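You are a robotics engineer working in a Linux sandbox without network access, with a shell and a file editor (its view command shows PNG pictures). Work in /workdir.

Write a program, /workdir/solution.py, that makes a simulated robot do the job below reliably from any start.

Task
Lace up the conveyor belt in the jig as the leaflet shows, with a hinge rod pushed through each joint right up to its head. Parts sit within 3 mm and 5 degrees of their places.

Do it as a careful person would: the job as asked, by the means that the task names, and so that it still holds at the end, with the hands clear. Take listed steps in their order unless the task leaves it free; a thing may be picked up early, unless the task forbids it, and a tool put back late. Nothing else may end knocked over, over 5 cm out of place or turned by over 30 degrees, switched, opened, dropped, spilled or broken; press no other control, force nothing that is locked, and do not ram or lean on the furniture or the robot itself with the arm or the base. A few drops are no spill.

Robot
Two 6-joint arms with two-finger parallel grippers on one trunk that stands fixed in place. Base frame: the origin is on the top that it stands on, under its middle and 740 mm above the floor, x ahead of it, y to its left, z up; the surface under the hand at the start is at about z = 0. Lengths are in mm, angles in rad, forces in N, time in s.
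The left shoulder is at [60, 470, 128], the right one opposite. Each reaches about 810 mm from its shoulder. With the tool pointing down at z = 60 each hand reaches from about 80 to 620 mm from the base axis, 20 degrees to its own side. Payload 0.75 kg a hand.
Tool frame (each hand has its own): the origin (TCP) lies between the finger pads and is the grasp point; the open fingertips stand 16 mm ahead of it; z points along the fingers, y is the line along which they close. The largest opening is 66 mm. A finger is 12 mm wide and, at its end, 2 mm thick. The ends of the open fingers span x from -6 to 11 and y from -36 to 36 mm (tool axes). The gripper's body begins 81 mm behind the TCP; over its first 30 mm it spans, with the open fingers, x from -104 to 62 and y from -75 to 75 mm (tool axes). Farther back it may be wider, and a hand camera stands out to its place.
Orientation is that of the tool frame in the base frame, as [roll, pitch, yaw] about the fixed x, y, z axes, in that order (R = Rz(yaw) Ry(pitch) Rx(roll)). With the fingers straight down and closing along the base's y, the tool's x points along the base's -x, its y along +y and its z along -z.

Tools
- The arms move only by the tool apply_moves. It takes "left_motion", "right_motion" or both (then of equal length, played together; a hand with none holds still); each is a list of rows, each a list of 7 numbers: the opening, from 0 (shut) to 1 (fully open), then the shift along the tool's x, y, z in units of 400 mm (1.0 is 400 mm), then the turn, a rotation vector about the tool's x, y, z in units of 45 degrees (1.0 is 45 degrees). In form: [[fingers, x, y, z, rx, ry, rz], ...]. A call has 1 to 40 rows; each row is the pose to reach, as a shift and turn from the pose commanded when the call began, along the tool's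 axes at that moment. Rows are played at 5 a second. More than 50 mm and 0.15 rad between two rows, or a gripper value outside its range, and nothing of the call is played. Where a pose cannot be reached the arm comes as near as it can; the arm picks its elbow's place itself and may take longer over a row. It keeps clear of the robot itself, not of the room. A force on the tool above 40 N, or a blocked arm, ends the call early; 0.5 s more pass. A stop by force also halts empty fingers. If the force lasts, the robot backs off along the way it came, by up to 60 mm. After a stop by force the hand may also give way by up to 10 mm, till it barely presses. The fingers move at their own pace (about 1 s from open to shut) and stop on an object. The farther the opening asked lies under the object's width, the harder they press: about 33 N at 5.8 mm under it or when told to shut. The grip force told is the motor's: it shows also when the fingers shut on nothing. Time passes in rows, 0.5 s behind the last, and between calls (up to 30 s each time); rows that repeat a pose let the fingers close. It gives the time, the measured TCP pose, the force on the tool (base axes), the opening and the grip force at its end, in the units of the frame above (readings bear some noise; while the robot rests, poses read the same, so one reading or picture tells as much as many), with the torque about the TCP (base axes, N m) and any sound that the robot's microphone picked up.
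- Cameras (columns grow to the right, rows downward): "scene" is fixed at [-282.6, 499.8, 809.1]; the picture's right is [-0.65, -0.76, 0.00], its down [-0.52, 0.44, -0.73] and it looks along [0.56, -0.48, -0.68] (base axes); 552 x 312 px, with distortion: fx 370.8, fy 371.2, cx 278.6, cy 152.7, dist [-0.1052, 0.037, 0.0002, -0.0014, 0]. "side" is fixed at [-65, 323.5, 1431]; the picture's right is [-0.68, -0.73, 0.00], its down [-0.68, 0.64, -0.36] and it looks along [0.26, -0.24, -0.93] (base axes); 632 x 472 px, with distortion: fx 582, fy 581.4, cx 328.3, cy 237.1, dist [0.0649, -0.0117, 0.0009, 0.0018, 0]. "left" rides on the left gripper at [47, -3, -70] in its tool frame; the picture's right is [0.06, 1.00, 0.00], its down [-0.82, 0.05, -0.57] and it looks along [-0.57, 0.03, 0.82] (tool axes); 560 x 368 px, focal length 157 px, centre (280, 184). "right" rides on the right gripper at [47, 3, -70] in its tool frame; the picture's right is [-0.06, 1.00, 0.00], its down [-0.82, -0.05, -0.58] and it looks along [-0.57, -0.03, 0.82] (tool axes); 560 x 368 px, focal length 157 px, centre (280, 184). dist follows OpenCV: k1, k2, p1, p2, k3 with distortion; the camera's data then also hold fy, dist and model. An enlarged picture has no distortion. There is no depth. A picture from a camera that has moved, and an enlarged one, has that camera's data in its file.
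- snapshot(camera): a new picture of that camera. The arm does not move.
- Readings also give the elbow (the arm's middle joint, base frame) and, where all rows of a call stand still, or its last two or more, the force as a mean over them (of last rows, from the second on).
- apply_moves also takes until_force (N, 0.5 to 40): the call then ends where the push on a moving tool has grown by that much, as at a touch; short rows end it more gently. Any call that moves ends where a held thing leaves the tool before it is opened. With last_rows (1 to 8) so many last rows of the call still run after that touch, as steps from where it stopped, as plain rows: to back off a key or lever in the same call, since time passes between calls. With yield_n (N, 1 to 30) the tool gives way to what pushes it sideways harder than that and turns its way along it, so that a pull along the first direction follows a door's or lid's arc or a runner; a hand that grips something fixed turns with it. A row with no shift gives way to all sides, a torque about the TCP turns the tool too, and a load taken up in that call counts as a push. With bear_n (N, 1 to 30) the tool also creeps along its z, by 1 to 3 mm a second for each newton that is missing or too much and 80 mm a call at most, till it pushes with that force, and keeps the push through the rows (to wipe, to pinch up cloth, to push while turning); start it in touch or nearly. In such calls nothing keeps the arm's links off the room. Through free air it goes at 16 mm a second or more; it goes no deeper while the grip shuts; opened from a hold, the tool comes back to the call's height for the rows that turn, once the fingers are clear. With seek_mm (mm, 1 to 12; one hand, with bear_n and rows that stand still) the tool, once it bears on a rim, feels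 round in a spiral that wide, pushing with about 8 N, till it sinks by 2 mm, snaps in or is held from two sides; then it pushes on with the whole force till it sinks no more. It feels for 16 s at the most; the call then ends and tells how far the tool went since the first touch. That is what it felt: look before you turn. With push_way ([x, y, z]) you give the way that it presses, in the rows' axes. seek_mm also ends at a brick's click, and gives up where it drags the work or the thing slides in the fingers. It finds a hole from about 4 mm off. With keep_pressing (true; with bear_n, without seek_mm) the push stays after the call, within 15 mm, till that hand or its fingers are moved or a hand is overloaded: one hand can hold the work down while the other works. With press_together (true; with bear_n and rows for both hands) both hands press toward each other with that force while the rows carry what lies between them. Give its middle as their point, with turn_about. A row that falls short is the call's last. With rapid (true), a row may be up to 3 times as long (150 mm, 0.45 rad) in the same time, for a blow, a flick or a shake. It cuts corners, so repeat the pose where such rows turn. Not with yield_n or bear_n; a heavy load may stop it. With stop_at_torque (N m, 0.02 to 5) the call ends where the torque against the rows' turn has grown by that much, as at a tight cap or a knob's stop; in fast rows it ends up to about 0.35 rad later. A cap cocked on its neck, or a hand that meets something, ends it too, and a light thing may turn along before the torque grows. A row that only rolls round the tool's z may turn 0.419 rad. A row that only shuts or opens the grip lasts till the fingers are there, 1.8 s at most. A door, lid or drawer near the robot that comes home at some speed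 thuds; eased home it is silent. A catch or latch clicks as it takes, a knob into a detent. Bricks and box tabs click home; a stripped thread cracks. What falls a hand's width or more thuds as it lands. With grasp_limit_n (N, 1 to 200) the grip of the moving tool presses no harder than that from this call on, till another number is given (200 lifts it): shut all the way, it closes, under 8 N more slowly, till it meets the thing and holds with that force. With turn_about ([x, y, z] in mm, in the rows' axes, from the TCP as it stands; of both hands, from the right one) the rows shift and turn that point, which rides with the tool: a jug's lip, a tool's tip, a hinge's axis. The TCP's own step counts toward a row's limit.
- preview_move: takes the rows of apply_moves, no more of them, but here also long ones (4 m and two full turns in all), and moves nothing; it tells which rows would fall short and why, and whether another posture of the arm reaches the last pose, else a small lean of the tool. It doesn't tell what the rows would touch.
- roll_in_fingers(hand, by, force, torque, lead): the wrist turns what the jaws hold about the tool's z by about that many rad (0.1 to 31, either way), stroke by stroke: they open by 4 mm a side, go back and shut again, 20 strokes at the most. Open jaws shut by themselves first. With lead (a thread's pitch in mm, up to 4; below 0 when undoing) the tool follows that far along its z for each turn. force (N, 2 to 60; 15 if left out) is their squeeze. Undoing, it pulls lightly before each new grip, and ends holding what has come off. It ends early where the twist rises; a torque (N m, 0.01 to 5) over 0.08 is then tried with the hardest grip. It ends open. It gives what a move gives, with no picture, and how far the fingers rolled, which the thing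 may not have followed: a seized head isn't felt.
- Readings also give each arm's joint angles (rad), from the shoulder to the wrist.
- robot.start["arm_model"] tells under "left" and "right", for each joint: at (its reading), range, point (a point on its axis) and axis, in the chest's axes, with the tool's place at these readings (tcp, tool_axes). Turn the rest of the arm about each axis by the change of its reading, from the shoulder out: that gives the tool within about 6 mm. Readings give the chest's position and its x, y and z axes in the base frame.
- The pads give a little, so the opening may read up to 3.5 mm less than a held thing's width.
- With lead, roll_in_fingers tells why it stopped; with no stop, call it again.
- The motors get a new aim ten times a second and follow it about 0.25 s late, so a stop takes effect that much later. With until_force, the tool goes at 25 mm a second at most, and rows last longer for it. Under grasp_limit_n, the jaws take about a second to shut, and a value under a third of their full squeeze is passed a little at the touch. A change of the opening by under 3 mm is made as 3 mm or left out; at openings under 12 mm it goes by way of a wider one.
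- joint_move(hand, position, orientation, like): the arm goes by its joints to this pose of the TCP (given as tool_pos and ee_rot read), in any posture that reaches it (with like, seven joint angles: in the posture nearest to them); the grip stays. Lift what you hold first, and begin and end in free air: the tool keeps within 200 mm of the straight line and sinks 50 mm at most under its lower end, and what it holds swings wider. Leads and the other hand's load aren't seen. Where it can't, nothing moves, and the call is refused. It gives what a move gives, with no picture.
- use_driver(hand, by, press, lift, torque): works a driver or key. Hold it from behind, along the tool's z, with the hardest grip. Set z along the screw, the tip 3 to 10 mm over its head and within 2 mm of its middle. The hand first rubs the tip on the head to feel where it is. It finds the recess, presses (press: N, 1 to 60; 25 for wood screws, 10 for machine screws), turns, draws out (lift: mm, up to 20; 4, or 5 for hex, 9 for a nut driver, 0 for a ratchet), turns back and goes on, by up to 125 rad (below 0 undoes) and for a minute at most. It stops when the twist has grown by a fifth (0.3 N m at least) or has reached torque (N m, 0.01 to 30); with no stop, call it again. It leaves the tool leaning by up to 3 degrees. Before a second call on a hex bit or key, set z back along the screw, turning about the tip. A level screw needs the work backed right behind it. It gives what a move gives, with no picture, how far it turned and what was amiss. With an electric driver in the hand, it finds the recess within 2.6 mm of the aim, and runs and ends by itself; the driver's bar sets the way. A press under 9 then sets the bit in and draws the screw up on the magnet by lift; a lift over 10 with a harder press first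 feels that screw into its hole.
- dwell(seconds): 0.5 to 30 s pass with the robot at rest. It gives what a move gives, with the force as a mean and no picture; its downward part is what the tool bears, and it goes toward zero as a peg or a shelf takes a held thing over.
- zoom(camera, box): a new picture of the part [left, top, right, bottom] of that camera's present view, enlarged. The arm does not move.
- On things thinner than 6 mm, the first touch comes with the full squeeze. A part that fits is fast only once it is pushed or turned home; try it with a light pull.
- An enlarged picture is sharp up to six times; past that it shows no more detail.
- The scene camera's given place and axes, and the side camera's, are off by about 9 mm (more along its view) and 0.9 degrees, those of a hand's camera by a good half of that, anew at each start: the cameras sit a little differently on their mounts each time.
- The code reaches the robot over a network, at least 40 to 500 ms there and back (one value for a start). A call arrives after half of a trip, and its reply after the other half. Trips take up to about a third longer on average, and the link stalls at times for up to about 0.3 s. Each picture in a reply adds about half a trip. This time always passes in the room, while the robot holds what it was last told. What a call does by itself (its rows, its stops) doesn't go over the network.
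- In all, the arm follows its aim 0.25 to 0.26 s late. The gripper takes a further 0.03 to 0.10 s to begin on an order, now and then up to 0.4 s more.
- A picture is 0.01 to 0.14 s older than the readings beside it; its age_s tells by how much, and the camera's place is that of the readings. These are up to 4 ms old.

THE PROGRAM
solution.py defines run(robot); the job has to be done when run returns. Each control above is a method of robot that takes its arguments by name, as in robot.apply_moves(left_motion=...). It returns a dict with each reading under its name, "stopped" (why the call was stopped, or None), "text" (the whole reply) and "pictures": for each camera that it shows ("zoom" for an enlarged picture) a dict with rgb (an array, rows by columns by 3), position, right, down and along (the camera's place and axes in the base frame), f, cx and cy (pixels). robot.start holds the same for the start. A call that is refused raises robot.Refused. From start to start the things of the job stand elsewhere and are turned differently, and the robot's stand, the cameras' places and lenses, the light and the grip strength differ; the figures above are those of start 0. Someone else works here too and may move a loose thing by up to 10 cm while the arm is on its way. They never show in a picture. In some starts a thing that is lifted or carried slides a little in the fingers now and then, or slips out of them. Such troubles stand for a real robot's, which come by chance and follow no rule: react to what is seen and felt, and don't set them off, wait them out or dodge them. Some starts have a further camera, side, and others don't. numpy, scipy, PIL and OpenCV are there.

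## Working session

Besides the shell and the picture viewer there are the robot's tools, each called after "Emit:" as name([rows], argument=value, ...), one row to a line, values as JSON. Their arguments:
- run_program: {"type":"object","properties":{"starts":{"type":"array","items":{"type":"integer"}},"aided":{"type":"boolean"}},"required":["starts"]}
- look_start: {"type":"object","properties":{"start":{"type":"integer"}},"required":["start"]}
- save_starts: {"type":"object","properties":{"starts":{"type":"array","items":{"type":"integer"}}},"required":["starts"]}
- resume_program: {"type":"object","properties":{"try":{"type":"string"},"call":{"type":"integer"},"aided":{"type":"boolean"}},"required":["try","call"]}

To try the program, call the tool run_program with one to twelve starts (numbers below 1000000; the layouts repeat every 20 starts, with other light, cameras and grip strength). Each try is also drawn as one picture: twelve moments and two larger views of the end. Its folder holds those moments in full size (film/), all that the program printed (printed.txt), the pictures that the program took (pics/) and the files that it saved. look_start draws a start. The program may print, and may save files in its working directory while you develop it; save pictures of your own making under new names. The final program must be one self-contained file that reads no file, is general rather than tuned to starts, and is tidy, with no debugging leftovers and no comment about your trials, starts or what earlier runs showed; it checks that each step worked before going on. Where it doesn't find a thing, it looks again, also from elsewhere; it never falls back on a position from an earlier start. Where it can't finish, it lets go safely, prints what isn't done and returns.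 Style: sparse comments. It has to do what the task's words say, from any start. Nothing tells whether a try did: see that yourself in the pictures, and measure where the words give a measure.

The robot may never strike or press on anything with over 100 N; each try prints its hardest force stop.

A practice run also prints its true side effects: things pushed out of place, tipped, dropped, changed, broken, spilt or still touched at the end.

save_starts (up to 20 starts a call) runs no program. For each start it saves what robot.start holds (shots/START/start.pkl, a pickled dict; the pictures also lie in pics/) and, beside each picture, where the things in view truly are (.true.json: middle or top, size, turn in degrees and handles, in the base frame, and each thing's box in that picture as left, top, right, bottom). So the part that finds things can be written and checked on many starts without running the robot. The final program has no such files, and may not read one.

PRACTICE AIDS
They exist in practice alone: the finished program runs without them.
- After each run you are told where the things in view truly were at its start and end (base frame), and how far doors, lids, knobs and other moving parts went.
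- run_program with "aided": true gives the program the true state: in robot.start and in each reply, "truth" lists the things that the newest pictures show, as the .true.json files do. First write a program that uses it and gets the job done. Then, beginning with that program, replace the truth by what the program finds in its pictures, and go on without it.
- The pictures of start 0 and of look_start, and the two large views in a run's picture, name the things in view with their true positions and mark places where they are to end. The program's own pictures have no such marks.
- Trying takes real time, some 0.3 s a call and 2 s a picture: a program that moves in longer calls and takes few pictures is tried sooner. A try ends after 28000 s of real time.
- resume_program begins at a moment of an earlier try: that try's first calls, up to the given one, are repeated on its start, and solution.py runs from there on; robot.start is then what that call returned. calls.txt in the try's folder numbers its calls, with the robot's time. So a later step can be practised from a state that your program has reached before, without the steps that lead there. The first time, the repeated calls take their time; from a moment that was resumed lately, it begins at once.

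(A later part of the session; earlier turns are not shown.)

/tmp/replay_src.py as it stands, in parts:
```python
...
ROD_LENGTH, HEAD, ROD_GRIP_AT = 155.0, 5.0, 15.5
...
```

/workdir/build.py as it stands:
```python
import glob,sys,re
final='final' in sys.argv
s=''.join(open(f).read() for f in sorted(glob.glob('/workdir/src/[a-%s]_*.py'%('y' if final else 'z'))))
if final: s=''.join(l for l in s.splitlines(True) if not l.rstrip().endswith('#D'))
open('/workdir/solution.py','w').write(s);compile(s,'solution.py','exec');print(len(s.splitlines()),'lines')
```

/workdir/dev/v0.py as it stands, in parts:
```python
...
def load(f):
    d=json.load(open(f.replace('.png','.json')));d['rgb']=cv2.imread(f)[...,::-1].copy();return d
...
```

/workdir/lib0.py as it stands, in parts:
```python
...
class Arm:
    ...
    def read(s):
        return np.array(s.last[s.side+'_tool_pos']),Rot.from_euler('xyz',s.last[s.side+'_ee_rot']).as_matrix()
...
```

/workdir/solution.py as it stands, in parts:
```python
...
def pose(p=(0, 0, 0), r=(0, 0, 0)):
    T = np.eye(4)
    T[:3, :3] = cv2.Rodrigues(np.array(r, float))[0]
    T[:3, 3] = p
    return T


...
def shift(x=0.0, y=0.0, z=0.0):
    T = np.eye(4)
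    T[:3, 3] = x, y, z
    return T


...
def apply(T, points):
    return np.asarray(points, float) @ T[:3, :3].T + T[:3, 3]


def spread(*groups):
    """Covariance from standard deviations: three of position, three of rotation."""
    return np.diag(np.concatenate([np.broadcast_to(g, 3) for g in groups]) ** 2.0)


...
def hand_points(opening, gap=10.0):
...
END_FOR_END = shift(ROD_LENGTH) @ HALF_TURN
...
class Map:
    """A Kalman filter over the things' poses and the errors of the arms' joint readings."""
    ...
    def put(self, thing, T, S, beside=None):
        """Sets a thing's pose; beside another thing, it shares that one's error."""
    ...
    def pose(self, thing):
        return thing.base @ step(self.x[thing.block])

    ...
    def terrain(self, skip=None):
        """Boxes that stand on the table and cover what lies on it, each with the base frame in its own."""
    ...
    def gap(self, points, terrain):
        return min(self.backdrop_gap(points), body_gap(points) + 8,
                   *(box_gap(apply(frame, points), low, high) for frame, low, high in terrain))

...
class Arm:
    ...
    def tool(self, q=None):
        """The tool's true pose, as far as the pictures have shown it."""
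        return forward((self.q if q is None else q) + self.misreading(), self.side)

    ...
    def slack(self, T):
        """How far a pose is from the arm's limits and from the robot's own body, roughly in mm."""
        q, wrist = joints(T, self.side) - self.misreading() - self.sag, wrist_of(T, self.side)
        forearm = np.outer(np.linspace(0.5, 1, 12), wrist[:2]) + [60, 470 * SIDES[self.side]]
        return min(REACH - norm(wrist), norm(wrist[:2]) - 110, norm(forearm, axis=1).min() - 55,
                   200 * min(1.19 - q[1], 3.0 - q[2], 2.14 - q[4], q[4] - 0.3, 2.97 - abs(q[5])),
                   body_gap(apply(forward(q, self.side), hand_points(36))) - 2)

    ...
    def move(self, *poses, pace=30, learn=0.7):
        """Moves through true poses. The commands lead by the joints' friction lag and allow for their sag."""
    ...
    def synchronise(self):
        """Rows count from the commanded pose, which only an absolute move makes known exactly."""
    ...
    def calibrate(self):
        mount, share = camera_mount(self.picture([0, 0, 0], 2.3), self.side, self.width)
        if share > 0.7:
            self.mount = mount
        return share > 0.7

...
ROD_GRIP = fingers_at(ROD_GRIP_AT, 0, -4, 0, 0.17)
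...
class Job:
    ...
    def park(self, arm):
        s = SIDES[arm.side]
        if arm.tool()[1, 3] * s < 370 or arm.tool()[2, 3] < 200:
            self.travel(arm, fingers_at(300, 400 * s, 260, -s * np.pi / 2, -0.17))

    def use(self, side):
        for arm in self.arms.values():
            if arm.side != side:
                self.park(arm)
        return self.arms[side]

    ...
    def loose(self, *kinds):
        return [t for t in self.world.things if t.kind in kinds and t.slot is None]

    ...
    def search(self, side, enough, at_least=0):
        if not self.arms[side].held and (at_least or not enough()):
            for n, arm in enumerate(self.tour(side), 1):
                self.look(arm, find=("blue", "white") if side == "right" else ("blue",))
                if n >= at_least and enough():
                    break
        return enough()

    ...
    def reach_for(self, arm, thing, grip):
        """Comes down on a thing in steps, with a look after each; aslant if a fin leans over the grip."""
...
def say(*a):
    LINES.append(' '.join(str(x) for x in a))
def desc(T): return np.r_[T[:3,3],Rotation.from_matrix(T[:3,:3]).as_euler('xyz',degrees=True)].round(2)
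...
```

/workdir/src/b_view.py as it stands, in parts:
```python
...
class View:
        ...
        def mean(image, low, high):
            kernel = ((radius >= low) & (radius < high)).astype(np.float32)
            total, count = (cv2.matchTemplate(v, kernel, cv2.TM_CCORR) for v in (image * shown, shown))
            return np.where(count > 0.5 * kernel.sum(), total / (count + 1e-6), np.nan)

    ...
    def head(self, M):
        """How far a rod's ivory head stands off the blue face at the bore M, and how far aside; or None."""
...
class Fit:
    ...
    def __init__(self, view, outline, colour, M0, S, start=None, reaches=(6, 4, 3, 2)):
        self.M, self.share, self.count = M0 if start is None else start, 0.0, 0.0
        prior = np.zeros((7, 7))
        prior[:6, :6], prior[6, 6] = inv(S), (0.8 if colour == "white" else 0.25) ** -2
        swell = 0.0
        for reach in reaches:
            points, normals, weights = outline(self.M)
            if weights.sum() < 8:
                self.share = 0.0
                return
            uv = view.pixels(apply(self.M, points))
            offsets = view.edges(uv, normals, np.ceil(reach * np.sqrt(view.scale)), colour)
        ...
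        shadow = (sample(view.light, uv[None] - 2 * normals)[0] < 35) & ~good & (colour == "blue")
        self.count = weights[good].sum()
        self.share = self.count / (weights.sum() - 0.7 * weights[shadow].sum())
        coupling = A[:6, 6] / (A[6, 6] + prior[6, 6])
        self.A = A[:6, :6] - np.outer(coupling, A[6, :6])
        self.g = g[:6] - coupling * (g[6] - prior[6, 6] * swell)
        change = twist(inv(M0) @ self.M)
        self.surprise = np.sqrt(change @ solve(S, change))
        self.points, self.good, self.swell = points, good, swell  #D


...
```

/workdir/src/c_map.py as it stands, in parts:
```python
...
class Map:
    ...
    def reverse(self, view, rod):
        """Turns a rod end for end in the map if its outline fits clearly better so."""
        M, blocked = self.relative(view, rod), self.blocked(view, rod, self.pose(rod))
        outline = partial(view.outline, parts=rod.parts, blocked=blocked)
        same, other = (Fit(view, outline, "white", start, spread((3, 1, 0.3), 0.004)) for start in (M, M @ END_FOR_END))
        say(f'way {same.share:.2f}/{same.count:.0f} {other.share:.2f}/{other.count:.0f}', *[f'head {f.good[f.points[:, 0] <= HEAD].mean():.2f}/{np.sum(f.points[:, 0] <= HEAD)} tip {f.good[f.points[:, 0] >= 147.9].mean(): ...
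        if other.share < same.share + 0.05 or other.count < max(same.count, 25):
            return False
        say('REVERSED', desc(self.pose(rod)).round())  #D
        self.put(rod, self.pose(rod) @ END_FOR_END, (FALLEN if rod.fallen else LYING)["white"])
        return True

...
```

```bash
cd /workdir; cat exp.py; cat > e15.py <<'E'

_rev = Map.reverse
def _quiet(self, view, rod):
    x, P, base = self.x.copy(), self.P.copy(), rod.base
    _rev(self, view, rod)
    self.x, self.P, rod.base = x, P, base
    return False
Map.reverse = _quiet
def _run(robot):
    job = Job(robot); w = job.world
    for arm in job.arms.values(): arm.synchronise(); arm.calibrate()
    job.search("right", lambda: len(job.loose("rod")) >= 5, 2)
    arm = job.use("right")
    for rod in job.loose("rod")[:5]:
        T = w.pose(rod)
        if min(arm.slack(T @ END_FOR_END @ ROD_GRIP), w.gap(apply(T @ END_FOR_END @ ROD_GRIP, hand_points(30)), w.terrain(rod))) < 3 or rod not in w.things: continue
        w.put(rod, T @ END_FOR_END, spread((3, 1.5, 0.3), (0.001, 0.004, 0.02)))
        arm.opening = 30
        say('WRONG', desc(w.pose(rod)).round())
        try: job.reach_for(arm, rod, ROD_GRIP)
        except Setback as e: say('SETBACK', e)
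        arm.move(shift(z=50) @ arm.tool(), pace=12)
        w.put(rod, w.pose(rod) @ END_FOR_END, spread((3, 1.5, 0.3), (0.001, 0.004, 0.02)))
    job.park(arm)
E
python exp.py e15.py; tail -5 solution.py
```

```text
import sys,glob
s=''.join(open(f).read() for f in sorted(glob.glob('/workdir/src/[a-z]_*.py')))
s+='\n'+open(sys.argv[1]).read()
open('/workdir/solution.py','w').write(s);compile(s,'solution.py','exec')
        try: job.reach_for(arm, rod, ROD_GRIP)
        except Setback as e: say('SETBACK', e)
        arm.move(shift(z=50) @ arm.tool(), pace=12)
        w.put(rod, w.pose(rod) @ END_FOR_END, spread((3, 1.5, 0.3), (0.001, 0.004, 0.02)))
    job.park(arm)
```

Emit:
run_program(starts=[1084,1000,1030,1131,1018,1119])

```text
start 1084: the program ran to its end; ended at 89 s after 52 calls; force stops 0; side effects: none; picture: runs/060_start1084/film.png
truly, at the start (base frame, mm): flight module middle [294.0, 396.0, 26.0], turned 5.0 degrees; hinge rod middle [327.0, -267.0, 25.0], turned -8.0 degrees; flat belt module middle [91.0, 56.0, 8.0], turned -87.0 degrees; hinge rod middle [363.0, -273.0, 25.0], turned 172.0 degrees; flat belt module middle [424.0, -126.0, 8.0], turned -8.0 degrees; hinge rod middle [397.0, -278.0, 25.0], turned 172.0 degrees; flight module middle [556.0, 315.0, 26.0], turned 177.0 degrees; hinge rod middle [432.0, -283.0, 25.0], turned 172.0 degrees; flat belt module middle [285.0, 256.0, 8.0], turned 167.0 degrees; hinge rod middle [466.0, -288.0, 25.0], turned 172.0 degrees; probe chart middle [634.0, -855.0, 133.0], turned -90.0 degrees; rod rack middle [396.0, -278.0, 13.0], turned -98.0 degrees
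truly, at the end (base frame, mm): flight module middle [294.0, 396.0, 26.0], turned 5.0 degrees; hinge rod middle [327.0, -267.0, 25.0], turned -8.0 degrees; flat belt module middle [91.0, 56.0, 8.0], turned -87.0 degrees; hinge rod middle [363.0, -273.0, 25.0], turned 172.0 degrees; flat belt module middle [424.0, -126.0, 8.0], turned -8.0 degrees; hinge rod middle [397.0, -278.0, 25.0], turned 172.0 degrees; flight module middle [556.0, 315.0, 26.0], turned 177.0 degrees; hinge rod middle [432.0, -283.0, 25.0], turned 172.0 degrees; flat belt module middle [285.0, 256.0, 8.0], turned 167.0 degrees; hinge rod middle [466.0, -288.0, 25.0], turned 172.0 degrees; rod rack middle [396.0, -278.0, 13.0], turned -98.0 degrees

start 1000: the program ran to its end; ended at 96 s after 48 calls; force stops 0; side effects: none; picture: runs/060_start1000/film.png
truly, at the start (base frame, mm): flight module middle [263.0, 316.0, 26.0], turned 25.0 degrees; hinge rod middle [349.0, -331.0, 25.0], turned -29.0 degrees; flat belt module middle [153.0, 104.0, 8.0], turned 46.0 degrees; hinge rod middle [381.0, -349.0, 25.0], turned 151.0 degrees; flat belt module middle [325.0, 160.0, 8.0], turned -77.0 degrees; hinge rod middle [412.0, -366.0, 25.0], turned 151.0 degrees; flight module middle [500.0, 170.0, 26.0], turned -92.0 degrees; hinge rod middle [442.0, -383.0, 25.0], turned 151.0 degrees; flat belt module middle [421.0, 208.0, 8.0], turned -93.0 degrees; hinge rod middle [473.0, -400.0, 25.0], turned 151.0 degrees; rod rack middle [411.0, -366.0, 13.0], turned -119.0 degrees
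truly, at the end (base frame, mm): flight module middle [263.0, 316.0, 26.0], turned 25.0 degrees; hinge rod middle [349.0, -331.0, 25.0], turned -29.0 degrees; flat belt module middle [153.0, 104.0, 8.0], turned 46.0 degrees; hinge rod middle [381.0, -349.0, 25.0], turned 151.0 degrees; flat belt module middle [325.0, 160.0, 8.0], turned -77.0 degrees; hinge rod middle [412.0, -366.0, 25.0], turned 151.0 degrees; flight module middle [500.0, 170.0, 26.0], turned -92.0 degrees; hinge rod middle [442.0, -383.0, 25.0], turned 151.0 degrees; flat belt module middle [421.0, 208.0, 8.0], turned -93.0 degrees; hinge rod middle [473.0, -400.0, 25.0], turned 151.0 degrees; rod rack middle [411.0, -366.0, 13.0], turned -119.0 degrees; family tray lid middle [355.0, 745.0, 14.0], turned 0.0 degrees

start 1030: the program ran to its end; ended at 87 s after 51 calls; force stops 0; side effects: none; picture: runs/060_start1030/film.png
truly, at the start (base frame, mm): flight module middle [347.0, 328.0, 26.0], turned 20.0 degrees; hinge rod middle [247.0, -470.0, 25.0], turned 18.0 degrees; flat belt module middle [38.0, 119.0, 8.0], turned -158.0 degrees; hinge rod middle [282.0, -459.0, 25.0], turned -162.0 degrees; flat belt module middle [181.0, 142.0, 8.0], turned -92.0 degrees; hinge rod middle [315.0, -448.0, 25.0], turned -162.0 degrees; flight module middle [341.0, 180.0, 26.0], turned -89.0 degrees; hinge rod middle [348.0, -438.0, 25.0], turned -162.0 degrees; flat belt module middle [260.0, 157.0, 8.0], turned -91.0 degrees; hinge rod middle [382.0, -427.0, 25.0], turned -162.0 degrees; rod rack middle [315.0, -449.0, 13.0], turned -72.0 degrees; leaflet middle [489.0, -75.0, 133.0], turned -90.0 degrees; family tray lid middle [205.0, 745.0, 14.0], turned 0.0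 degrees
truly, at the end (base frame, mm): flight module middle [347.0, 328.0, 26.0], turned 20.0 degrees; hinge rod middle [247.0, -470.0, 25.0], turned 18.0 degrees; flat belt module middle [38.0, 119.0, 8.0], turned -158.0 degrees; hinge rod middle [282.0, -459.0, 25.0], turned -162.0 degrees; flat belt module middle [181.0, 142.0, 8.0], turned -92.0 degrees; hinge rod middle [315.0, -448.0, 25.0], turned -162.0 degrees; flight module middle [341.0, 180.0, 26.0], turned -89.0 degrees; hinge rod middle [348.0, -438.0, 25.0], turned -162.0 degrees; flat belt module middle [260.0, 157.0, 8.0], turned -91.0 degrees; hinge rod middle [382.0, -427.0, 25.0], turned -162.0 degrees; rod rack middle [315.0, -449.0, 13.0], turned -72.0 degrees; leaflet middle [489.0, -75.0, 133.0], turned -90.0 degrees; family tray lid middle [205.0, 745.0, 14.0], turned 0.0 degrees

start 1131: the program ran to its end; ended at 80 s after 51 calls; force stops 0; side effects: none; picture: runs/060_start1131/film.png
truly, at the start (base frame, mm): flight module middle [237.0, 354.0, 26.0], turned 158.0 degrees; hinge rod middle [169.0, -266.0, 25.0], turned -9.0 degrees; flat belt module middle [72.0, 180.0, 8.0], turned 179.0 degrees; hinge rod middle [205.0, -271.0, 25.0], turned 171.0 degrees; flat belt module middle [195.0, 193.0, 8.0], turned -93.0 degrees; hinge rod middle [240.0, -277.0, 25.0], turned 171.0 degrees; flight module middle [450.0, 230.0, 26.0], turned -47.0 degrees; hinge rod middle [275.0, -282.0, 25.0], turned 171.0 degrees; flat belt module middle [318.0, 165.0, 8.0], turned -86.0 degrees; hinge rod middle [309.0, -288.0, 25.0], turned 171.0 degrees; rod rack middle [239.0, -277.0, 13.0], turned -99.0 degrees; leaflet middle [519.0, -102.0, 133.0], turned -93.0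 degrees; family tray lid middle [255.0, 745.0, 14.0], turned 0.0 degrees
truly, at the end (base frame, mm): flight module middle [237.0, 354.0, 26.0], turned 158.0 degrees; hinge rod middle [169.0, -266.0, 25.0], turned -9.0 degrees; flat belt module middle [72.0, 180.0, 8.0], turned 179.0 degrees; hinge rod middle [205.0, -271.0, 25.0], turned 171.0 degrees; flat belt module middle [195.0, 193.0, 8.0], turned -93.0 degrees; hinge rod middle [240.0, -277.0, 25.0], turned 171.0 degrees; flight module middle [450.0, 230.0, 26.0], turned -47.0 degrees; hinge rod middle [275.0, -282.0, 25.0], turned 171.0 degrees; flat belt module middle [318.0, 165.0, 8.0], turned -86.0 degrees; hinge rod middle [309.0, -288.0, 25.0], turned 171.0 degrees; rod rack middle [239.0, -277.0, 13.0], turned -99.0 degrees; leaflet middle [519.0, -102.0, 133.0], turned -93.0 degrees; family tray lid middle [255.0, 745.0, 14.0], turned 0.0 degrees

start 1018: the program ran to its end; ended at 94 s after 53 calls; force stops 0; side effects: none; picture: runs/060_start1018/film.png
truly, at the start (base frame, mm): flight module middle [243.0, 332.0, 26.0], turned 154.0 degrees; hinge rod middle [187.0, -353.0, 25.0], turned 14.0 degrees; flat belt module middle [139.0, 96.0, 8.0], turned -135.0 degrees; hinge rod middle [222.0, -344.0, 25.0], turned -166.0 degrees; flat belt module middle [276.0, 156.0, 8.0], turned -90.0 degrees; hinge rod middle [256.0, -335.0, 25.0], turned -166.0 degrees; flight module middle [455.0, 302.0, 26.0], turned 15.0 degrees; hinge rod middle [290.0, -327.0, 25.0], turned -166.0 degrees; flat belt module middle [367.0, 157.0, 8.0], turned 73.0 degrees; hinge rod middle [324.0, -319.0, 25.0], turned -166.0 degrees; rod rack middle [255.0, -336.0, 13.0], turned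 -76.0 degrees; family tray lid middle [305.0, 745.0, 14.0], turned 0.0 degrees
truly, at the end (base frame, mm): flight module middle [243.0, 332.0, 26.0], turned 154.0 degrees; hinge rod middle [187.0, -353.0, 25.0], turned 14.0 degrees; flat belt module middle [139.0, 96.0, 8.0], turned -135.0 degrees; hinge rod middle [222.0, -344.0, 25.0], turned -166.0 degrees; flat belt module middle [276.0, 156.0, 8.0], turned -90.0 degrees; hinge rod middle [256.0, -335.0, 25.0], turned -166.0 degrees; flight module middle [455.0, 302.0, 26.0], turned 15.0 degrees; hinge rod middle [290.0, -327.0, 25.0], turned -166.0 degrees; flat belt module middle [367.0, 157.0, 8.0], turned 73.0 degrees; hinge rod middle [324.0, -319.0, 25.0], turned -166.0 degrees; rod rack middle [255.0, -336.0, 13.0], turned -76.0 degrees; family tray lid middle [305.0, 745.0, 14.0], turned 0.0 degrees

start 1119: the program ran to its end; ended at 75 s after 51 calls; force stops 0; side effects: none; picture: runs/060_start1119/film.png
truly, at the start (base frame, mm): flight module middle [224.0, 328.0, 26.0], turned 163.0 degrees; hinge rod middle [288.0, -353.0, 25.0], turned 38.0 degrees; flat belt module middle [126.0, 110.0, 8.0], turned 36.0 degrees; hinge rod middle [317.0, -330.0, 25.0], turned -142.0 degrees; flat belt module middle [263.0, 174.0, 8.0], turned -89.0 degrees; hinge rod middle [344.0, -309.0, 25.0], turned -142.0 degrees; flight module middle [557.0, 218.0, 26.0], turned 7.0 degrees; hinge rod middle [372.0, -287.0, 25.0], turned -142.0 degrees; flat belt module middle [379.0, 143.0, 8.0], turned -107.0 degrees; hinge rod middle [400.0, -266.0, 25.0], turned -142.0 degrees; rod rack middle [344.0, -310.0, 13.0], turned -52.0 degrees; family tray lid middle [305.0, 745.0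, 14.0], turned 0.0 degrees
truly, at the end (base frame, mm): flight module middle [224.0, 328.0, 26.0], turned 163.0 degrees; hinge rod middle [288.0, -353.0, 25.0], turned 38.0 degrees; flat belt module middle [126.0, 110.0, 8.0], turned 36.0 degrees; hinge rod middle [317.0, -330.0, 25.0], turned -142.0 degrees; flat belt module middle [263.0, 174.0, 8.0], turned -89.0 degrees; hinge rod middle [344.0, -309.0, 25.0], turned -142.0 degrees; flight module middle [557.0, 218.0, 26.0], turned 7.0 degrees; hinge rod middle [372.0, -287.0, 25.0], turned -142.0 degrees; flat belt module middle [379.0, 143.0, 8.0], turned -107.0 degrees; hinge rod middle [400.0, -266.0, 25.0], turned -142.0 degrees; rod rack middle [344.0, -310.0, 13.0], turned -52.0 degrees; family tray lid middle [305.0, 745.0, 14.0], turned 0.0 degrees
```

```bash
cd /workdir; python build.py; for d in runs/060_start*; do echo $d; grep -E "^(WRONG|way|SETBACK|Trace)" $d/log.txt | awk '/^WRONG/{printf "\n  ";next} /^way/{split($2,a,"/");split($3,b,"/");split($5,h,"/");split($11,t,"/"); printf "[%+.2f %+d h%.2f t%.2f] ",b[1]-a[1],b[2]-a[2],h[1],t[1];next}{printf "%s",$0}'; echo; done
```

```text
1673 lines
runs/060_start1000

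  [+0.08 +8 h0.11 t0.70] [+0.09 +8 h0.10 t1.00] [+0.05 +3 h0.13 t0.78] 
  [+0.03 +5 h0.11 t1.00] [+0.05 +5 h0.10 t0.86] [+0.04 +4 h0.17 t0.50] 
  [+0.08 +7 h0.11 t0.62] [+0.08 +10 h0.10 t0.50] [+0.09 +9 h0.18 t0.83] 
  [+0.10 +8 h0.11 t1.00] [+0.09 +10 h0.10 t0.57] [+0.08 +7 h0.22 t0.83] 
runs/060_start1018

  [+0.07 +6 h0.11 t0.60] [+0.09 +8 h0.10 t0.57] [+0.08 +6 h0.10 t0.89] 
  [+0.09 +9 h0.11 t1.00] [+0.10 +10 h0.10 t1.00] [+0.09 +8 h0.10 t1.00] 
  [+0.08 +8 h0.11 t1.00] [+0.10 +10 h0.10 t1.00] [+0.08 +7 h0.15 t0.89] 
  [+0.08 +8 h0.11 t0.67] [+0.09 +10 h0.10 t1.00] [+0.12 +9 h0.18 t1.00] 
  [+0.09 +6 h0.11 t1.00] [+0.03 +4 h0.10 t1.00] [+0.10 +8 h0.10 t1.00] 
runs/060_start1030

  [+0.09 +8 h0.11 t0.67] [+0.09 +8 h0.10 t1.00] [+0.06 +5 h0.18 t0.78] 
  [+0.08 +8 h0.11 t1.00] [+0.09 +8 h0.10 t0.57] [+0.09 +7 h0.18 t0.56] 
  [+0.10 +10 h0.11 t1.00] [+0.07 +7 h0.10 t0.57] [+0.10 +7 h0.17 t1.00] 
  [+0.09 +8 h0.11 t0.57] [+0.08 +7 h0.10 t0.57] [+0.09 +9 h0.18 t0.72] 
  [+0.10 +8 h0.11 t1.00] [+0.11 +15 h0.10 t0.57] [+0.10 +13 h0.09 t0.56] 
runs/060_start1084

  [+0.08 +7 h0.11 t1.00] [+0.08 +8 h0.10 t0.53] [+0.06 +5 h0.22 t0.83] 
  [+0.07 +7 h0.11 t0.92] [+0.06 +7 h0.15 t0.50] [+0.07 +4 h0.23 t0.76] 
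  [+0.07 +7 h0.11 t1.00] [+0.08 +10 h0.10 t0.47] [+0.09 +8 h0.09 t0.88] 
  [+0.10 +11 h0.11 t1.00] [+0.04 +5 h0.15 t0.50] [+0.04 +4 h0.23 t0.59] 
  [+0.09 +8 h0.11 t0.62] [+0.09 +9 h0.10 t1.00] [+0.05 +4 h0.22 t0.44] 
runs/060_start1119

  [+0.06 +6 h0.11 t1.00] [+0.08 +9 h0.10 t0.94] [+0.08 +4 h0.05 t0.69] 
  [+0.08 +8 h0.11 t1.00] [+0.10 +11 h0.10 t1.00] [+0.09 +7 h0.14 t1.00] 
  [+0.05 +4 h0.11 t1.00] [+0.06 +8 h0.10 t0.75] [+0.09 +10 h0.10 t1.00] 
  [+0.07 +7 h0.11 t1.00] [+0.10 +8 h0.11 t1.00] [+0.10 +8 h0.10 t1.00] 
  [+0.11 +10 h0.11 t1.00] [+0.10 +9 h0.10 t1.00] [+0.10 +8 h0.14 t0.88] 
runs/060_start1131

  [+0.07 +7 h0.06 t1.00] [+0.02 +3 h0.11 t0.71] [+0.00 +1 h0.15 t0.56] 
  [+0.03 +4 h0.11 t1.00] [+0.03 +5 h0.11 t0.50] [+0.00 +2 h0.10 t0.62] 
  [+0.05 +5 h0.11 t1.00] [+0.07 +7 h0.11 t0.86] [+0.08 +8 h0.10 t1.00] 
  [+0.09 +9 h0.11 t1.00] [+0.03 +4 h0.11 t0.71] [+0.02 +2 h0.15 t0.31] 
  [+0.05 +5 h0.17 t0.90] [+0.07 +7 h0.11 t0.86] [+0.07 +8 h0.10 t0.81] 
```

```bash
cd /workdir; export OPENBLAS_NUM_THREADS=1; python - <<'E'
import re
def sub(f,a,b):
    s=open(f).read(); assert s.count(a)==1,(f,a,s.count(a)); open(f,'w').write(s.replace(a,b))
sub('src/b_view.py','''        self.M, self.share, self.count = M0 if start is None else start, 0.0, 0.0
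''','''        self.M, self.share, self.count = M0 if start is None else start, 0.0, 0.0
        self.points, self.good = np.zeros((0, 3)), np.zeros(0, bool)
''')
sub('src/b_view.py','''        self.points, self.good, self.swell = points, good, swell  #D
''','''        self.points, self.good = points, good
''')
sub('src/c_map.py','''        """Turns a rod end for end in the map if its outline fits clearly better so."""''','''        """Turns a rod end for end in the map if its outline fits better so; clearly better, if a head shows."""''')
sub('src/c_map.py','''        if other.share < same.share + 0.05 or other.count < max(same.count, 25):
''','''        head = same.good[same.points[:, 0] <= HEAD]
        margin = -0.01 if head.sum() < 0.25 * len(head) else 0.05
        if other.share < same.share + margin or other.count < max(same.count, 25):
''')
E
grep -n "swell" src/*.py | grep -v b_view; python build.py; cp -r src src_bak11
python - <<'E'
import pickle,numpy as np
db=pickle.load(open('/workdir/dev/scan.pkl','rb')); N=np.array(sorted(db)); A=np.array([db[n] for n in N])
Z=(A-A.mean(0))/A.std(0); Z[:,[3,10]]=np.minimum(Z[:,[3,10]],0)*0.4
used={1109,1133,1026,1047,1137,1027,1108,1119,1018,1131,1142,1103,1147,1014,1000,1087,1081,1169,1113,1084,1030,1161,1157}
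sc=(Z**4).sum(1); names=[s+k for s in 'LR' for k in ('y','down','along','share','light','cast','grain')]
print([f"{N[j]}:{names[abs(Z[j]).argmax()]}{Z[j][abs(Z[j]).argmax()]:+.1f}" for j in np.argsort(-sc) if N[j] not in used][:36])
E
```

```text
1676 lines
['1029:Llight+2.6', '1099:Llight+2.8', '1076:Rlight+2.3', '1080:Rlight-2.3', '1032:Ldown+2.0', '1148:Lalong+2.6', '1063:Ldown+1.9', '1122:Ralong-1.9', '1092:Rgrain+2.1', '1031:Ly+2.3', '1072:Ry-1.9', '1123:Lalong+2.3', '1083:Rgrain+2.1', '1094:Ry-2.1', '1118:Lgrain+2.2', '1002:Rdown-2.1', '1140:Ly+2.1', '1165:Rgrain+2.1', '1153:Ldown-2.3', '1107:Lcast-2.1', '1079:Llight-2.2', '1042:Rcast+2.1', '1040:Rgrain+2.1', '1061:Rlight-2.2', '1146:Rlight-2.3', '1121:Rcast-1.8', '1166:Rgrain+2.1', '1163:Rcast-2.0', '1178:Ldown-2.4', '1179:Lgrain+2.2', '1021:Lgrain+1.9', '1138:Lcast-2.0', '1159:Ly-1.9', '1116:Rdown-1.8', '1077:Lcast+2.2', '1015:Ly+2.0']
```

Emit:
run_program(starts=[1084,1029,1099,1076,1080,1032,1148,1063,1122,1092,1031,1083])

```text
start 1084: the program ran to its end; ended at 744 s after 405 calls; force stops 0; side effects: none; picture: runs/061_start1084/film.png
truly, at the start (base frame, mm): flight module middle [294.0, 396.0, 26.0], turned 5.0 degrees; hinge rod middle [327.0, -267.0, 25.0], turned -8.0 degrees; flat belt module middle [91.0, 56.0, 8.0], turned -87.0 degrees; hinge rod middle [363.0, -273.0, 25.0], turned 172.0 degrees; flat belt module middle [424.0, -126.0, 8.0], turned -8.0 degrees; hinge rod middle [397.0, -278.0, 25.0], turned 172.0 degrees; flight module middle [556.0, 315.0, 26.0], turned 177.0 degrees; hinge rod middle [432.0, -283.0, 25.0], turned 172.0 degrees; flat belt module middle [285.0, 256.0, 8.0], turned 167.0 degrees; hinge rod middle [466.0, -288.0, 25.0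], turned 172.0 degrees; probe chart middle [634.0, -855.0, 133.0], turned -90.0 degrees; rod rack middle [396.0, -278.0, 13.0], turned -98.0 degrees
truly, at the end (base frame, mm): flight module middle [418.0, 6.0, 54.0], turned -90.0 degrees; hinge rod middle [361.0, 3.0, 35.0], turned 0.0 degrees; flat belt module middle [343.0, 6.0, 36.0], turned 90.0 degrees; hinge rod middle [324.0, 3.0, 35.0], turned -180.0 degrees; flat belt module middle [266.0, 6.0, 36.0], turned -90.0 degrees; hinge rod middle [285.0, 2.0, 35.0], turned 180.0 degrees; flight module middle [305.0, 6.0, 54.0], turned -90.0 degrees; hinge rod middle [436.0, 2.0, 36.0], turned -180.0 degrees; flat belt module middle [380.0, 6.0, 36.0], turned -90.0 degrees; hinge rod middle [399.0, 3.0, 35.0], turned 180.0 degrees; rod rack middle [392.0, -278.0, 13.0], turned -98.0 degrees
Setback: the knuckles did not mesh
The belt is laced.

start 1029: the program ran to its end; ended at 731 s after 400 calls; force stops 0; side effects: none; picture: runs/061_start1029/film.png
truly, at the start (base frame, mm): flight module middle [272.0, 400.0, 26.0], turned 144.0 degrees; hinge rod middle [153.0, -338.0, 25.0], turned 26.0 degrees; flat belt module middle [99.0, 128.0, 8.0], turned -158.0 degrees; hinge rod middle [185.0, -322.0, 25.0], turned -154.0 degrees; flat belt module middle [237.0, 179.0, 8.0], turned -94.0 degrees; hinge rod middle [217.0, -306.0, 25.0], turned -154.0 degrees; flight module middle [548.0, 154.0, 26.0], turned 55.0 degrees; hinge rod middle [248.0, -290.0, 25.0], turned -154.0 degrees; flat belt module middle [370.0, 174.0, 8.0], turned -107.0 degrees; hinge rod middle [279.0, -275.0, 25.0], turned -154.0 degrees; rod rack middle [216.0, -307.0, 13.0], turned -64.0 degrees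; leaflet middle [571.0, -173.0, 133.0], turned -96.0 degrees
truly, at the end (base frame, mm): flight module middle [368.0, -44.0, 54.0], turned -90.0 degrees; hinge rod middle [235.0, -47.0, 35.0], turned 0.0 degrees; flat belt module middle [292.0, -45.0, 36.0], turned -90.0 degrees; hinge rod middle [273.0, -48.0, 35.0], turned -180.0 degrees; flat belt module middle [216.0, -44.0, 36.0], turned -90.0 degrees; hinge rod middle [311.0, -47.0, 35.0], turned -180.0 degrees; flight module middle [254.0, -44.0, 54.0], turned 90.0 degrees; hinge rod middle [349.0, -47.0, 35.0], turned -180.0 degrees; flat belt module middle [330.0, -44.0, 36.0], turned -90.0 degrees; hinge rod middle [386.0, -48.0, 36.0], turned -180.0 degrees; rod rack middle [216.0, -307.0, 13.0], turned -64.0 degrees; leaflet middle [571.0, -173.0, 133.0], turned -96.0 degrees; family tray lid middle [305.0, 745.0, 14.0], turned 0.0 degrees
The belt is laced.

start 1099: the program ran to its end; ended at 693 s after 372 calls; force stops 0; side effects: none; picture: runs/061_start1099/film.png
truly, at the start (base frame, mm): flight module middle [224.0, 328.0, 26.0], turned 163.0 degrees; hinge rod middle [288.0, -353.0, 25.0], turned 38.0 degrees; flat belt module middle [126.0, 110.0, 8.0], turned 36.0 degrees; hinge rod middle [317.0, -330.0, 25.0], turned -142.0 degrees; flat belt module middle [263.0, 174.0, 8.0], turned -89.0 degrees; hinge rod middle [344.0, -309.0, 25.0], turned -142.0 degrees; flight module middle [557.0, 218.0, 26.0], turned 7.0 degrees; hinge rod middle [372.0, -287.0, 25.0], turned -142.0 degrees; flat belt module middle [379.0, 143.0, 8.0], turned -107.0 degrees; hinge rod middle [400.0, -266.0, 25.0], turned -142.0 degrees; rod rack middle [344.0, -310.0, 13.0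], turned -52.0 degrees; family tray lid middle [305.0, 745.0, 14.0], turned 0.0 degrees
truly, at the end (base frame, mm): flight module middle [368.0, -44.0, 54.0], turned -90.0 degrees; hinge rod middle [274.0, -47.0, 35.0], turned 0.0 degrees; flat belt module middle [330.0, -44.0, 36.0], turned 90.0 degrees; hinge rod middle [311.0, -47.0, 35.0], turned -180.0 degrees; flat belt module middle [293.0, -44.0, 36.0], turned -90.0 degrees; hinge rod middle [349.0, -47.0, 35.0], turned -180.0 degrees; flight module middle [255.0, -44.0, 54.0], turned 90.0 degrees; hinge rod middle [386.0, -48.0, 36.0], turned 180.0 degrees; flat belt module middle [217.0, -44.0, 36.0], turned -90.0 degrees; hinge rod middle [236.0, -47.0, 35.0], turned 180.0 degrees; rod rack middle [342.0, -310.0, 13.0], turned -52.0 degrees; family tray lid middle [305.0, 745.0, 14.0], turned 0.0 degrees
The belt is laced.

start 1076: the program ran to its end; ended at 586 s after 364 calls; force stops 0; side effects: none; picture: runs/061_start1076/film.png
truly, at the start (base frame, mm): flight module middle [295.0, 365.0, 26.0], turned 80.0 degrees; hinge rod middle [208.0, -402.0, 25.0], turned 28.0 degrees; flat belt module middle [115.0, 175.0, 8.0], turned 36.0 degrees; hinge rod middle [240.0, -384.0, 25.0], turned -152.0 degrees; flat belt module middle [269.0, 173.0, 8.0], turned -88.0 degrees; hinge rod middle [271.0, -368.0, 25.0], turned -152.0 degrees; flight module middle [493.0, 259.0, 26.0], turned 134.0 degrees; hinge rod middle [302.0, -351.0, 25.0], turned -152.0 degrees; flat belt module middle [363.0, 118.0, 8.0], turned -94.0 degrees; hinge rod middle [333.0, -335.0, 25.0], turned -152.0 degrees; rod rack middle [271.0, -369.0, 13.0], turned -62.0 degrees; leaflet middle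 [582.0, -89.0, 133.0], turned -90.0 degrees
truly, at the end (base frame, mm): flight module middle [367.0, -44.0, 54.0], turned -90.0 degrees; hinge rod middle [235.0, -47.0, 35.0], turned -1.0 degrees; flat belt module middle [330.0, -44.0, 36.0], turned 90.0 degrees; hinge rod middle [273.0, -47.0, 35.0], turned 179.0 degrees; flat belt module middle [292.0, -44.0, 36.0], turned -90.0 degrees; hinge rod middle [311.0, -47.0, 35.0], turned 180.0 degrees; flight module middle [254.0, -44.0, 54.0], turned -91.0 degrees; hinge rod middle [349.0, -47.0, 35.0], turned -180.0 degrees; flat belt module middle [216.0, -44.0, 36.0], turned -91.0 degrees; hinge rod middle [386.0, -48.0, 36.0], turned 180.0 degrees; rod rack middle [269.0, -369.0, 13.0], turned -62.0 degrees; family tray lid middle [305.0, 745.0, 14.0], turned 0.0 degrees; leaflet middle [582.0, -89.0, 133.0], turned -90.0 degrees
The belt is laced.

start 1080: the program ran to its end; ended at 612 s after 377 calls; force stops 0; side effects: none; picture: runs/061_start1080/film.png
truly, at the start (base frame, mm): flight module middle [263.0, 316.0, 26.0], turned 25.0 degrees; hinge rod middle [349.0, -331.0, 25.0], turned -29.0 degrees; flat belt module middle [153.0, 104.0, 8.0], turned 46.0 degrees; hinge rod middle [381.0, -349.0, 25.0], turned 151.0 degrees; flat belt module middle [325.0, 160.0, 8.0], turned -77.0 degrees; hinge rod middle [412.0, -366.0, 25.0], turned 151.0 degrees; flight module middle [500.0, 170.0, 26.0], turned -92.0 degrees; hinge rod middle [442.0, -383.0, 25.0], turned 151.0 degrees; flat belt module middle [421.0, 208.0, 8.0], turned -93.0 degrees; hinge rod middle [473.0, -400.0, 25.0], turned 151.0 degrees; rod rack middle [411.0, -366.0, 13.0], turned -119.0 degrees
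truly, at the end (base frame, mm): flight module middle [418.0, -44.0, 54.0], turned -90.0 degrees; hinge rod middle [399.0, -48.0, 35.0], turned 0.0 degrees; flat belt module middle [380.0, -44.0, 36.0], turned 90.0 degrees; hinge rod middle [361.0, -47.0, 35.0], turned -180.0 degrees; flat belt module middle [342.0, -44.0, 36.0], turned -90.0 degrees; hinge rod middle [323.0, -47.0, 35.0], turned -180.0 degrees; flight module middle [304.0, -44.0, 54.0], turned -90.0 degrees; hinge rod middle [436.0, -48.0, 36.0], turned -180.0 degrees; flat belt module middle [266.0, -44.0, 36.0], turned -91.0 degrees; hinge rod middle [285.0, -47.0, 35.0], turned 180.0 degrees; rod rack middle [410.0, -366.0, 13.0], turned -119.0 degrees; family tray lid middle [355.0, 745.0, 14.0], turned 0.0 degrees
The belt is laced.

start 1032: the program ran to its end; ended at 659 s after 379 calls; force stops 0; side effects: none; picture: runs/061_start1032/film.png
truly, at the start (base frame, mm): flight module middle [238.0, 381.0, 26.0], turned -41.0 degrees; hinge rod middle [247.0, -441.0, 25.0], turned -6.0 degrees; flat belt module middle [25.0, 192.0, 8.0], turned -157.0 degrees; hinge rod middle [284.0, -445.0, 25.0], turned 174.0 degrees; flat belt module middle [257.0, 185.0, 8.0], turned -96.0 degrees; hinge rod middle [318.0, -449.0, 25.0], turned 174.0 degrees; flight module middle [559.0, 216.0, 26.0], turned 142.0 degrees; hinge rod middle [353.0, -453.0, 25.0], turned 174.0 degrees; flat belt module middle [387.0, 183.0, 8.0], turned -83.0 degrees; hinge rod middle [388.0, -457.0, 25.0], turned 174.0 degrees; rod rack middle [318.0, -449.0, 13.0], turned -96.0 degrees; leaflet middle [573.0, -137.0, 133.0], turned -94.0 degrees
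truly, at the end (base frame, mm): flight module middle [367.0, -44.0, 54.0], turned 89.0 degrees; hinge rod middle [273.0, -48.0, 35.0], turned -1.0 degrees; flat belt module middle [217.0, -45.0, 36.0], turned -91.0 degrees; hinge rod middle [235.0, -48.0, 35.0], turned 179.0 degrees; flat belt module middle [329.0, -44.0, 36.0], turned -91.0 degrees; hinge rod middle [310.0, -48.0, 35.0], turned 180.0 degrees; flight module middle [254.0, -45.0, 54.0], turned -91.0 degrees; hinge rod middle [348.0, -47.0, 35.0], turned 179.0 degrees; flat belt module middle [292.0, -44.0, 36.0], turned -91.0 degrees; hinge rod middle [386.0, -48.0, 36.0], turned 180.0 degrees; rod rack middle [316.0, -449.0, 13.0], turned -96.0 degrees; leaflet middle [573.0, -137.0, 133.0], turned -94.0 degrees; family tray lid middle [305.0, 745.0, 14.0], turned 0.0 degrees
The belt is laced.

start 1148: the program ran to its end; ended at 685 s after 371 calls; force stops 0; side effects: none; picture: runs/061_start1148/film.png
truly, at the start (base frame, mm): flight module middle [91.0, 248.0, 26.0], turned 4.0 degrees; hinge rod middle [213.0, -327.0, 25.0], turned 15.0 degrees; flat belt module middle [103.0, 88.0, 8.0], turned -104.0 degrees; hinge rod middle [248.0, -318.0, 25.0], turned -165.0 degrees; flat belt module middle [315.0, 148.0, 8.0], turned 91.0 degrees; hinge rod middle [282.0, -309.0, 25.0], turned -165.0 degrees; flight module middle [449.0, 216.0, 26.0], turned 130.0 degrees; hinge rod middle [316.0, -300.0, 25.0], turned -165.0 degrees; flat belt module middle [310.0, 356.0, 8.0], turned -103.0 degrees; hinge rod middle [350.0, -291.0, 25.0], turned -165.0 degrees; rod rack middle [282.0, -310.0, 13.0], turned -75.0 degrees; leaflet middle [571.0, -104.0, 133.0],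 turned -95.0 degrees
truly, at the end (base frame, mm): flight module middle [367.0, -45.0, 54.0], turned -90.0 degrees; hinge rod middle [233.0, -47.0, 35.0], turned 0.0 degrees; flat belt module middle [214.0, -44.0, 36.0], turned 89.0 degrees; hinge rod middle [271.0, -47.0, 35.0], turned 180.0 degrees; flat belt module middle [328.0, -45.0, 36.0], turned 90.0 degrees; hinge rod middle [309.0, -49.0, 35.0], turned 180.0 degrees; flight module middle [252.0, -44.0, 54.0], turned 90.0 degrees; hinge rod middle [348.0, -48.0, 35.0], turned 180.0 degrees; flat belt module middle [290.0, -44.0, 36.0], turned 89.0 degrees; hinge rod middle [386.0, -48.0, 36.0], turned -180.0 degrees; rod rack middle [277.0, -311.0, 13.0], turned -75.0 degrees; family tray lid middle [305.0, 745.0, 14.0], turned 0.0 degrees; leaflet middle [571.0, -104.0, 133.0], turned -95.0 degrees
The belt is laced.

start 1063: the program ran to its end; ended at 663 s after 378 calls; force stops 0; side effects: none; picture: runs/061_start1063/film.png
truly, at the start (base frame, mm): flight module middle [350.0, 436.0, 26.0], turned -27.0 degrees; hinge rod middle [219.0, -227.0, 25.0], turned 11.0 degrees; flat belt module middle [176.0, -65.0, 8.0], turned 179.0 degrees; hinge rod middle [255.0, -219.0, 25.0], turned -169.0 degrees; flat belt module middle [319.0, 283.0, 8.0], turned -68.0 degrees; hinge rod middle [289.0, -213.0, 25.0], turned -169.0 degrees; flight module middle [508.0, 324.0, 26.0], turned -173.0 degrees; hinge rod middle [324.0, -206.0, 25.0], turned -169.0 degrees; flat belt module middle [41.0, 224.0, 8.0], turned -173.0 degrees; hinge rod middle [358.0, -199.0, 25.0], turned -169.0 degrees; rod rack middle [289.0, -213.0, 13.0], turned -79.0 degrees; probe chart middle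 [534.0, -805.0, 133.0], turned -90.0 degrees
truly, at the end (base frame, mm): flight module middle [318.0, 56.0, 54.0], turned 90.0 degrees; hinge rod middle [224.0, 52.0, 35.0], turned 0.0 degrees; flat belt module middle [242.0, 56.0, 36.0], turned 90.0 degrees; hinge rod middle [261.0, 53.0, 35.0], turned 180.0 degrees; flat belt module middle [167.0, 56.0, 36.0], turned -90.0 degrees; hinge rod middle [299.0, 53.0, 35.0], turned -180.0 degrees; flight module middle [205.0, 56.0, 54.0], turned -90.0 degrees; hinge rod middle [336.0, 52.0, 36.0], turned 180.0 degrees; flat belt module middle [280.0, 56.0, 36.0], turned 90.0 degrees; hinge rod middle [185.0, 53.0, 35.0], turned 180.0 degrees; rod rack middle [285.0, -215.0, 13.0], turned -79.0 degrees
Setback: the part is no longer where it was
Setback: the part is no longer where it was
The belt is laced.

start 1122: the program ran to its end; ended at 698 s after 370 calls; force stops 0; side effects: none; picture: runs/061_start1122/film.png
truly, at the start (base frame, mm): flight module middle [332.0, 437.0, 26.0], turned 32.0 degrees; hinge rod middle [264.0, -263.0, 25.0], turned -11.0 degrees; flat belt module middle [108.0, 170.0, 8.0], turned 134.0 degrees; hinge rod middle [299.0, -270.0, 25.0], turned 169.0 degrees; flat belt module middle [273.0, 232.0, 8.0], turned -76.0 degrees; hinge rod middle [334.0, -277.0, 25.0], turned 169.0 degrees; flight module middle [500.0, 220.0, 26.0], turned -92.0 degrees; hinge rod middle [368.0, -284.0, 25.0], turned 169.0 degrees; flat belt module middle [393.0, 234.0, 8.0], turned -65.0 degrees; hinge rod middle [402.0, -290.0, 25.0], turned 169.0 degrees; rod rack middle [333.0, -277.0, 13.0], turned -101.0 degrees
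truly, at the end (base frame, mm): flight module middle [418.0, 6.0, 54.0], turned 90.0 degrees; hinge rod middle [285.0, 3.0, 35.0], turned 0.0 degrees; flat belt module middle [380.0, 6.0, 36.0], turned -90.0 degrees; hinge rod middle [323.0, 3.0, 35.0], turned 180.0 degrees; flat belt module middle [342.0, 6.0, 36.0], turned -90.0 degrees; hinge rod middle [361.0, 3.0, 35.0], turned -180.0 degrees; flight module middle [304.0, 6.0, 54.0], turned -91.0 degrees; hinge rod middle [398.0, 3.0, 35.0], turned 180.0 degrees; flat belt module middle [266.0, 6.0, 36.0], turned -90.0 degrees; hinge rod middle [436.0, 2.0, 36.0], turned -180.0 degrees; rod rack middle [326.0, -277.0, 13.0], turned -102.0 degrees
Setback: the part is no longer where it was
The belt is laced.

start 1092: the program ran to its end; ended at 718 s after 364 calls; force stops 0; side effects: none; picture: runs/061_start1092/film.png
truly, at the start (base frame, mm): flight module middle [238.0, 381.0, 26.0], turned -41.0 degrees; hinge rod middle [247.0, -441.0, 25.0], turned -6.0 degrees; flat belt module middle [25.0, 192.0, 8.0], turned -157.0 degrees; hinge rod middle [284.0, -445.0, 25.0], turned 174.0 degrees; flat belt module middle [257.0, 185.0, 8.0], turned -96.0 degrees; hinge rod middle [318.0, -449.0, 25.0], turned 174.0 degrees; flight module middle [559.0, 216.0, 26.0], turned 142.0 degrees; hinge rod middle [353.0, -453.0, 25.0], turned 174.0 degrees; flat belt module middle [387.0, 183.0, 8.0], turned -83.0 degrees; hinge rod middle [388.0, -457.0, 25.0], turned 174.0 degrees; rod rack middle [318.0, -449.0, 13.0], turned -96.0 degrees; leaflet middle [573.0, -137.0, 133.0], turned -94.0 degrees; family tray lid middle [305.0, 745.0, 14.0], turned 0.0 degrees
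truly, at the end (base frame, mm): flight module middle [367.0, -44.0, 54.0], turned 90.0 degrees; hinge rod middle [234.0, -47.0, 35.0], turned -1.0 degrees; flat belt module middle [215.0, -44.0, 36.0], turned 89.0 degrees; hinge rod middle [273.0, -47.0, 35.0], turned 180.0 degrees; flat belt module middle [330.0, -44.0, 36.0], turned -90.0 degrees; hinge rod middle [311.0, -47.0, 35.0], turned -180.0 degrees; flight module middle [254.0, -44.0, 54.0], turned -91.0 degrees; hinge rod middle [349.0, -47.0, 35.0], turned -180.0 degrees; flat belt module middle [292.0, -44.0, 36.0], turned -90.0 degrees; hinge rod middle [386.0, -48.0, 36.0], turned -180.0 degrees; rod rack middle [314.0, -449.0, 13.0], turned -97.0 degrees; leaflet middle [573.0, -137.0, 133.0], turned -94.0 degrees; family tray lid middle [305.0, 745.0, 14.0], turned 0.0 degrees
The belt is laced.

start 1031: the program ran to its end; ended at 674 s after 406 calls; force stops 0; side effects: none; picture: runs/061_start1031/film.png
truly, at the start (base frame, mm): flight module middle [237.0, 354.0, 26.0], turned 158.0 degrees; hinge rod middle [169.0, -266.0, 25.0], turned -9.0 degrees; flat belt module middle [72.0, 180.0, 8.0], turned 179.0 degrees; hinge rod middle [205.0, -271.0, 25.0], turned 171.0 degrees; flat belt module middle [195.0, 193.0, 8.0], turned -93.0 degrees; hinge rod middle [240.0, -277.0, 25.0], turned 171.0 degrees; flight module middle [450.0, 230.0, 26.0], turned -47.0 degrees; hinge rod middle [275.0, -282.0, 25.0], turned 171.0 degrees; flat belt module middle [318.0, 165.0, 8.0], turned -86.0 degrees; hinge rod middle [309.0, -288.0, 25.0], turned 171.0 degrees; rod rack middle [239.0, -277.0, 13.0], turned -99.0 degrees; leaflet middle [519.0, -102.0, 133.0],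 turned -93.0 degrees; family tray lid middle [255.0, 745.0, 14.0], turned 0.0 degrees
truly, at the end (base frame, mm): flight module middle [318.0, -44.0, 54.0], turned -90.0 degrees; hinge rod middle [187.0, -47.0, 35.0], turned 0.0 degrees; flat belt module middle [167.0, -44.0, 36.0], turned 90.0 degrees; hinge rod middle [224.0, -47.0, 35.0], turned 180.0 degrees; flat belt module middle [280.0, -44.0, 36.0], turned 90.0 degrees; hinge rod middle [261.0, -48.0, 35.0], turned 180.0 degrees; flight module middle [205.0, -44.0, 54.0], turned 90.0 degrees; hinge rod middle [299.0, -48.0, 35.0], turned -180.0 degrees; flat belt module middle [242.0, -44.0, 36.0], turned -90.0 degrees; hinge rod middle [337.0, -48.0, 36.0], turned -180.0 degrees; rod rack middle [239.0, -278.0, 13.0], turned -99.0 degrees; leaflet middle [519.0, -102.0, 133.0], turned -93.0 degrees; family tray lid middle [255.0, 745.0, 14.0], turned 0.0 degrees
Setback: the part slipped out of the hand
The belt is laced.

start 1083: the program ran to its end; ended at 761 s after 423 calls; force stops 0; side effects: none; picture: runs/061_start1083/film.png
truly, at the start (base frame, mm): flight module middle [350.0, 436.0, 26.0], turned -27.0 degrees; hinge rod middle [219.0, -227.0, 25.0], turned 11.0 degrees; flat belt module middle [176.0, -65.0, 8.0], turned 179.0 degrees; hinge rod middle [255.0, -219.0, 25.0], turned -169.0 degrees; flat belt module middle [319.0, 283.0, 8.0], turned -68.0 degrees; hinge rod middle [289.0, -213.0, 25.0], turned -169.0 degrees; flight module middle [508.0, 324.0, 26.0], turned -173.0 degrees; hinge rod middle [324.0, -206.0, 25.0], turned -169.0 degrees; flat belt module middle [41.0, 224.0, 8.0], turned -173.0 degrees; hinge rod middle [358.0, -199.0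, 25.0], turned -169.0 degrees; rod rack middle [289.0, -213.0, 13.0], turned -79.0 degrees; probe chart middle [534.0, -805.0, 133.0], turned -90.0 degrees
truly, at the end (base frame, mm): flight module middle [317.0, 56.0, 54.0], turned 90.0 degrees; hinge rod middle [223.0, 52.0, 35.0], turned -1.0 degrees; flat belt module middle [165.0, 56.0, 36.0], turned 89.0 degrees; hinge rod middle [260.0, 53.0, 35.0], turned 179.0 degrees; flat belt module middle [241.0, 56.0, 36.0], turned -91.0 degrees; hinge rod middle [298.0, 53.0, 35.0], turned 180.0 degrees; flight module middle [203.0, 56.0, 54.0], turned -91.0 degrees; hinge rod middle [336.0, 52.0, 36.0], turned 180.0 degrees; flat belt module middle [279.0, 56.0, 36.0], turned 89.0 degrees; hinge rod middle [184.0, 53.0, 35.0], turned 179.0 degrees; rod rack middle [282.0, -216.0, 13.0], turned -80.0 degrees
Setback: the part slipped out of the hand
Setback: the part is no longer where it was
The belt is laced.
```

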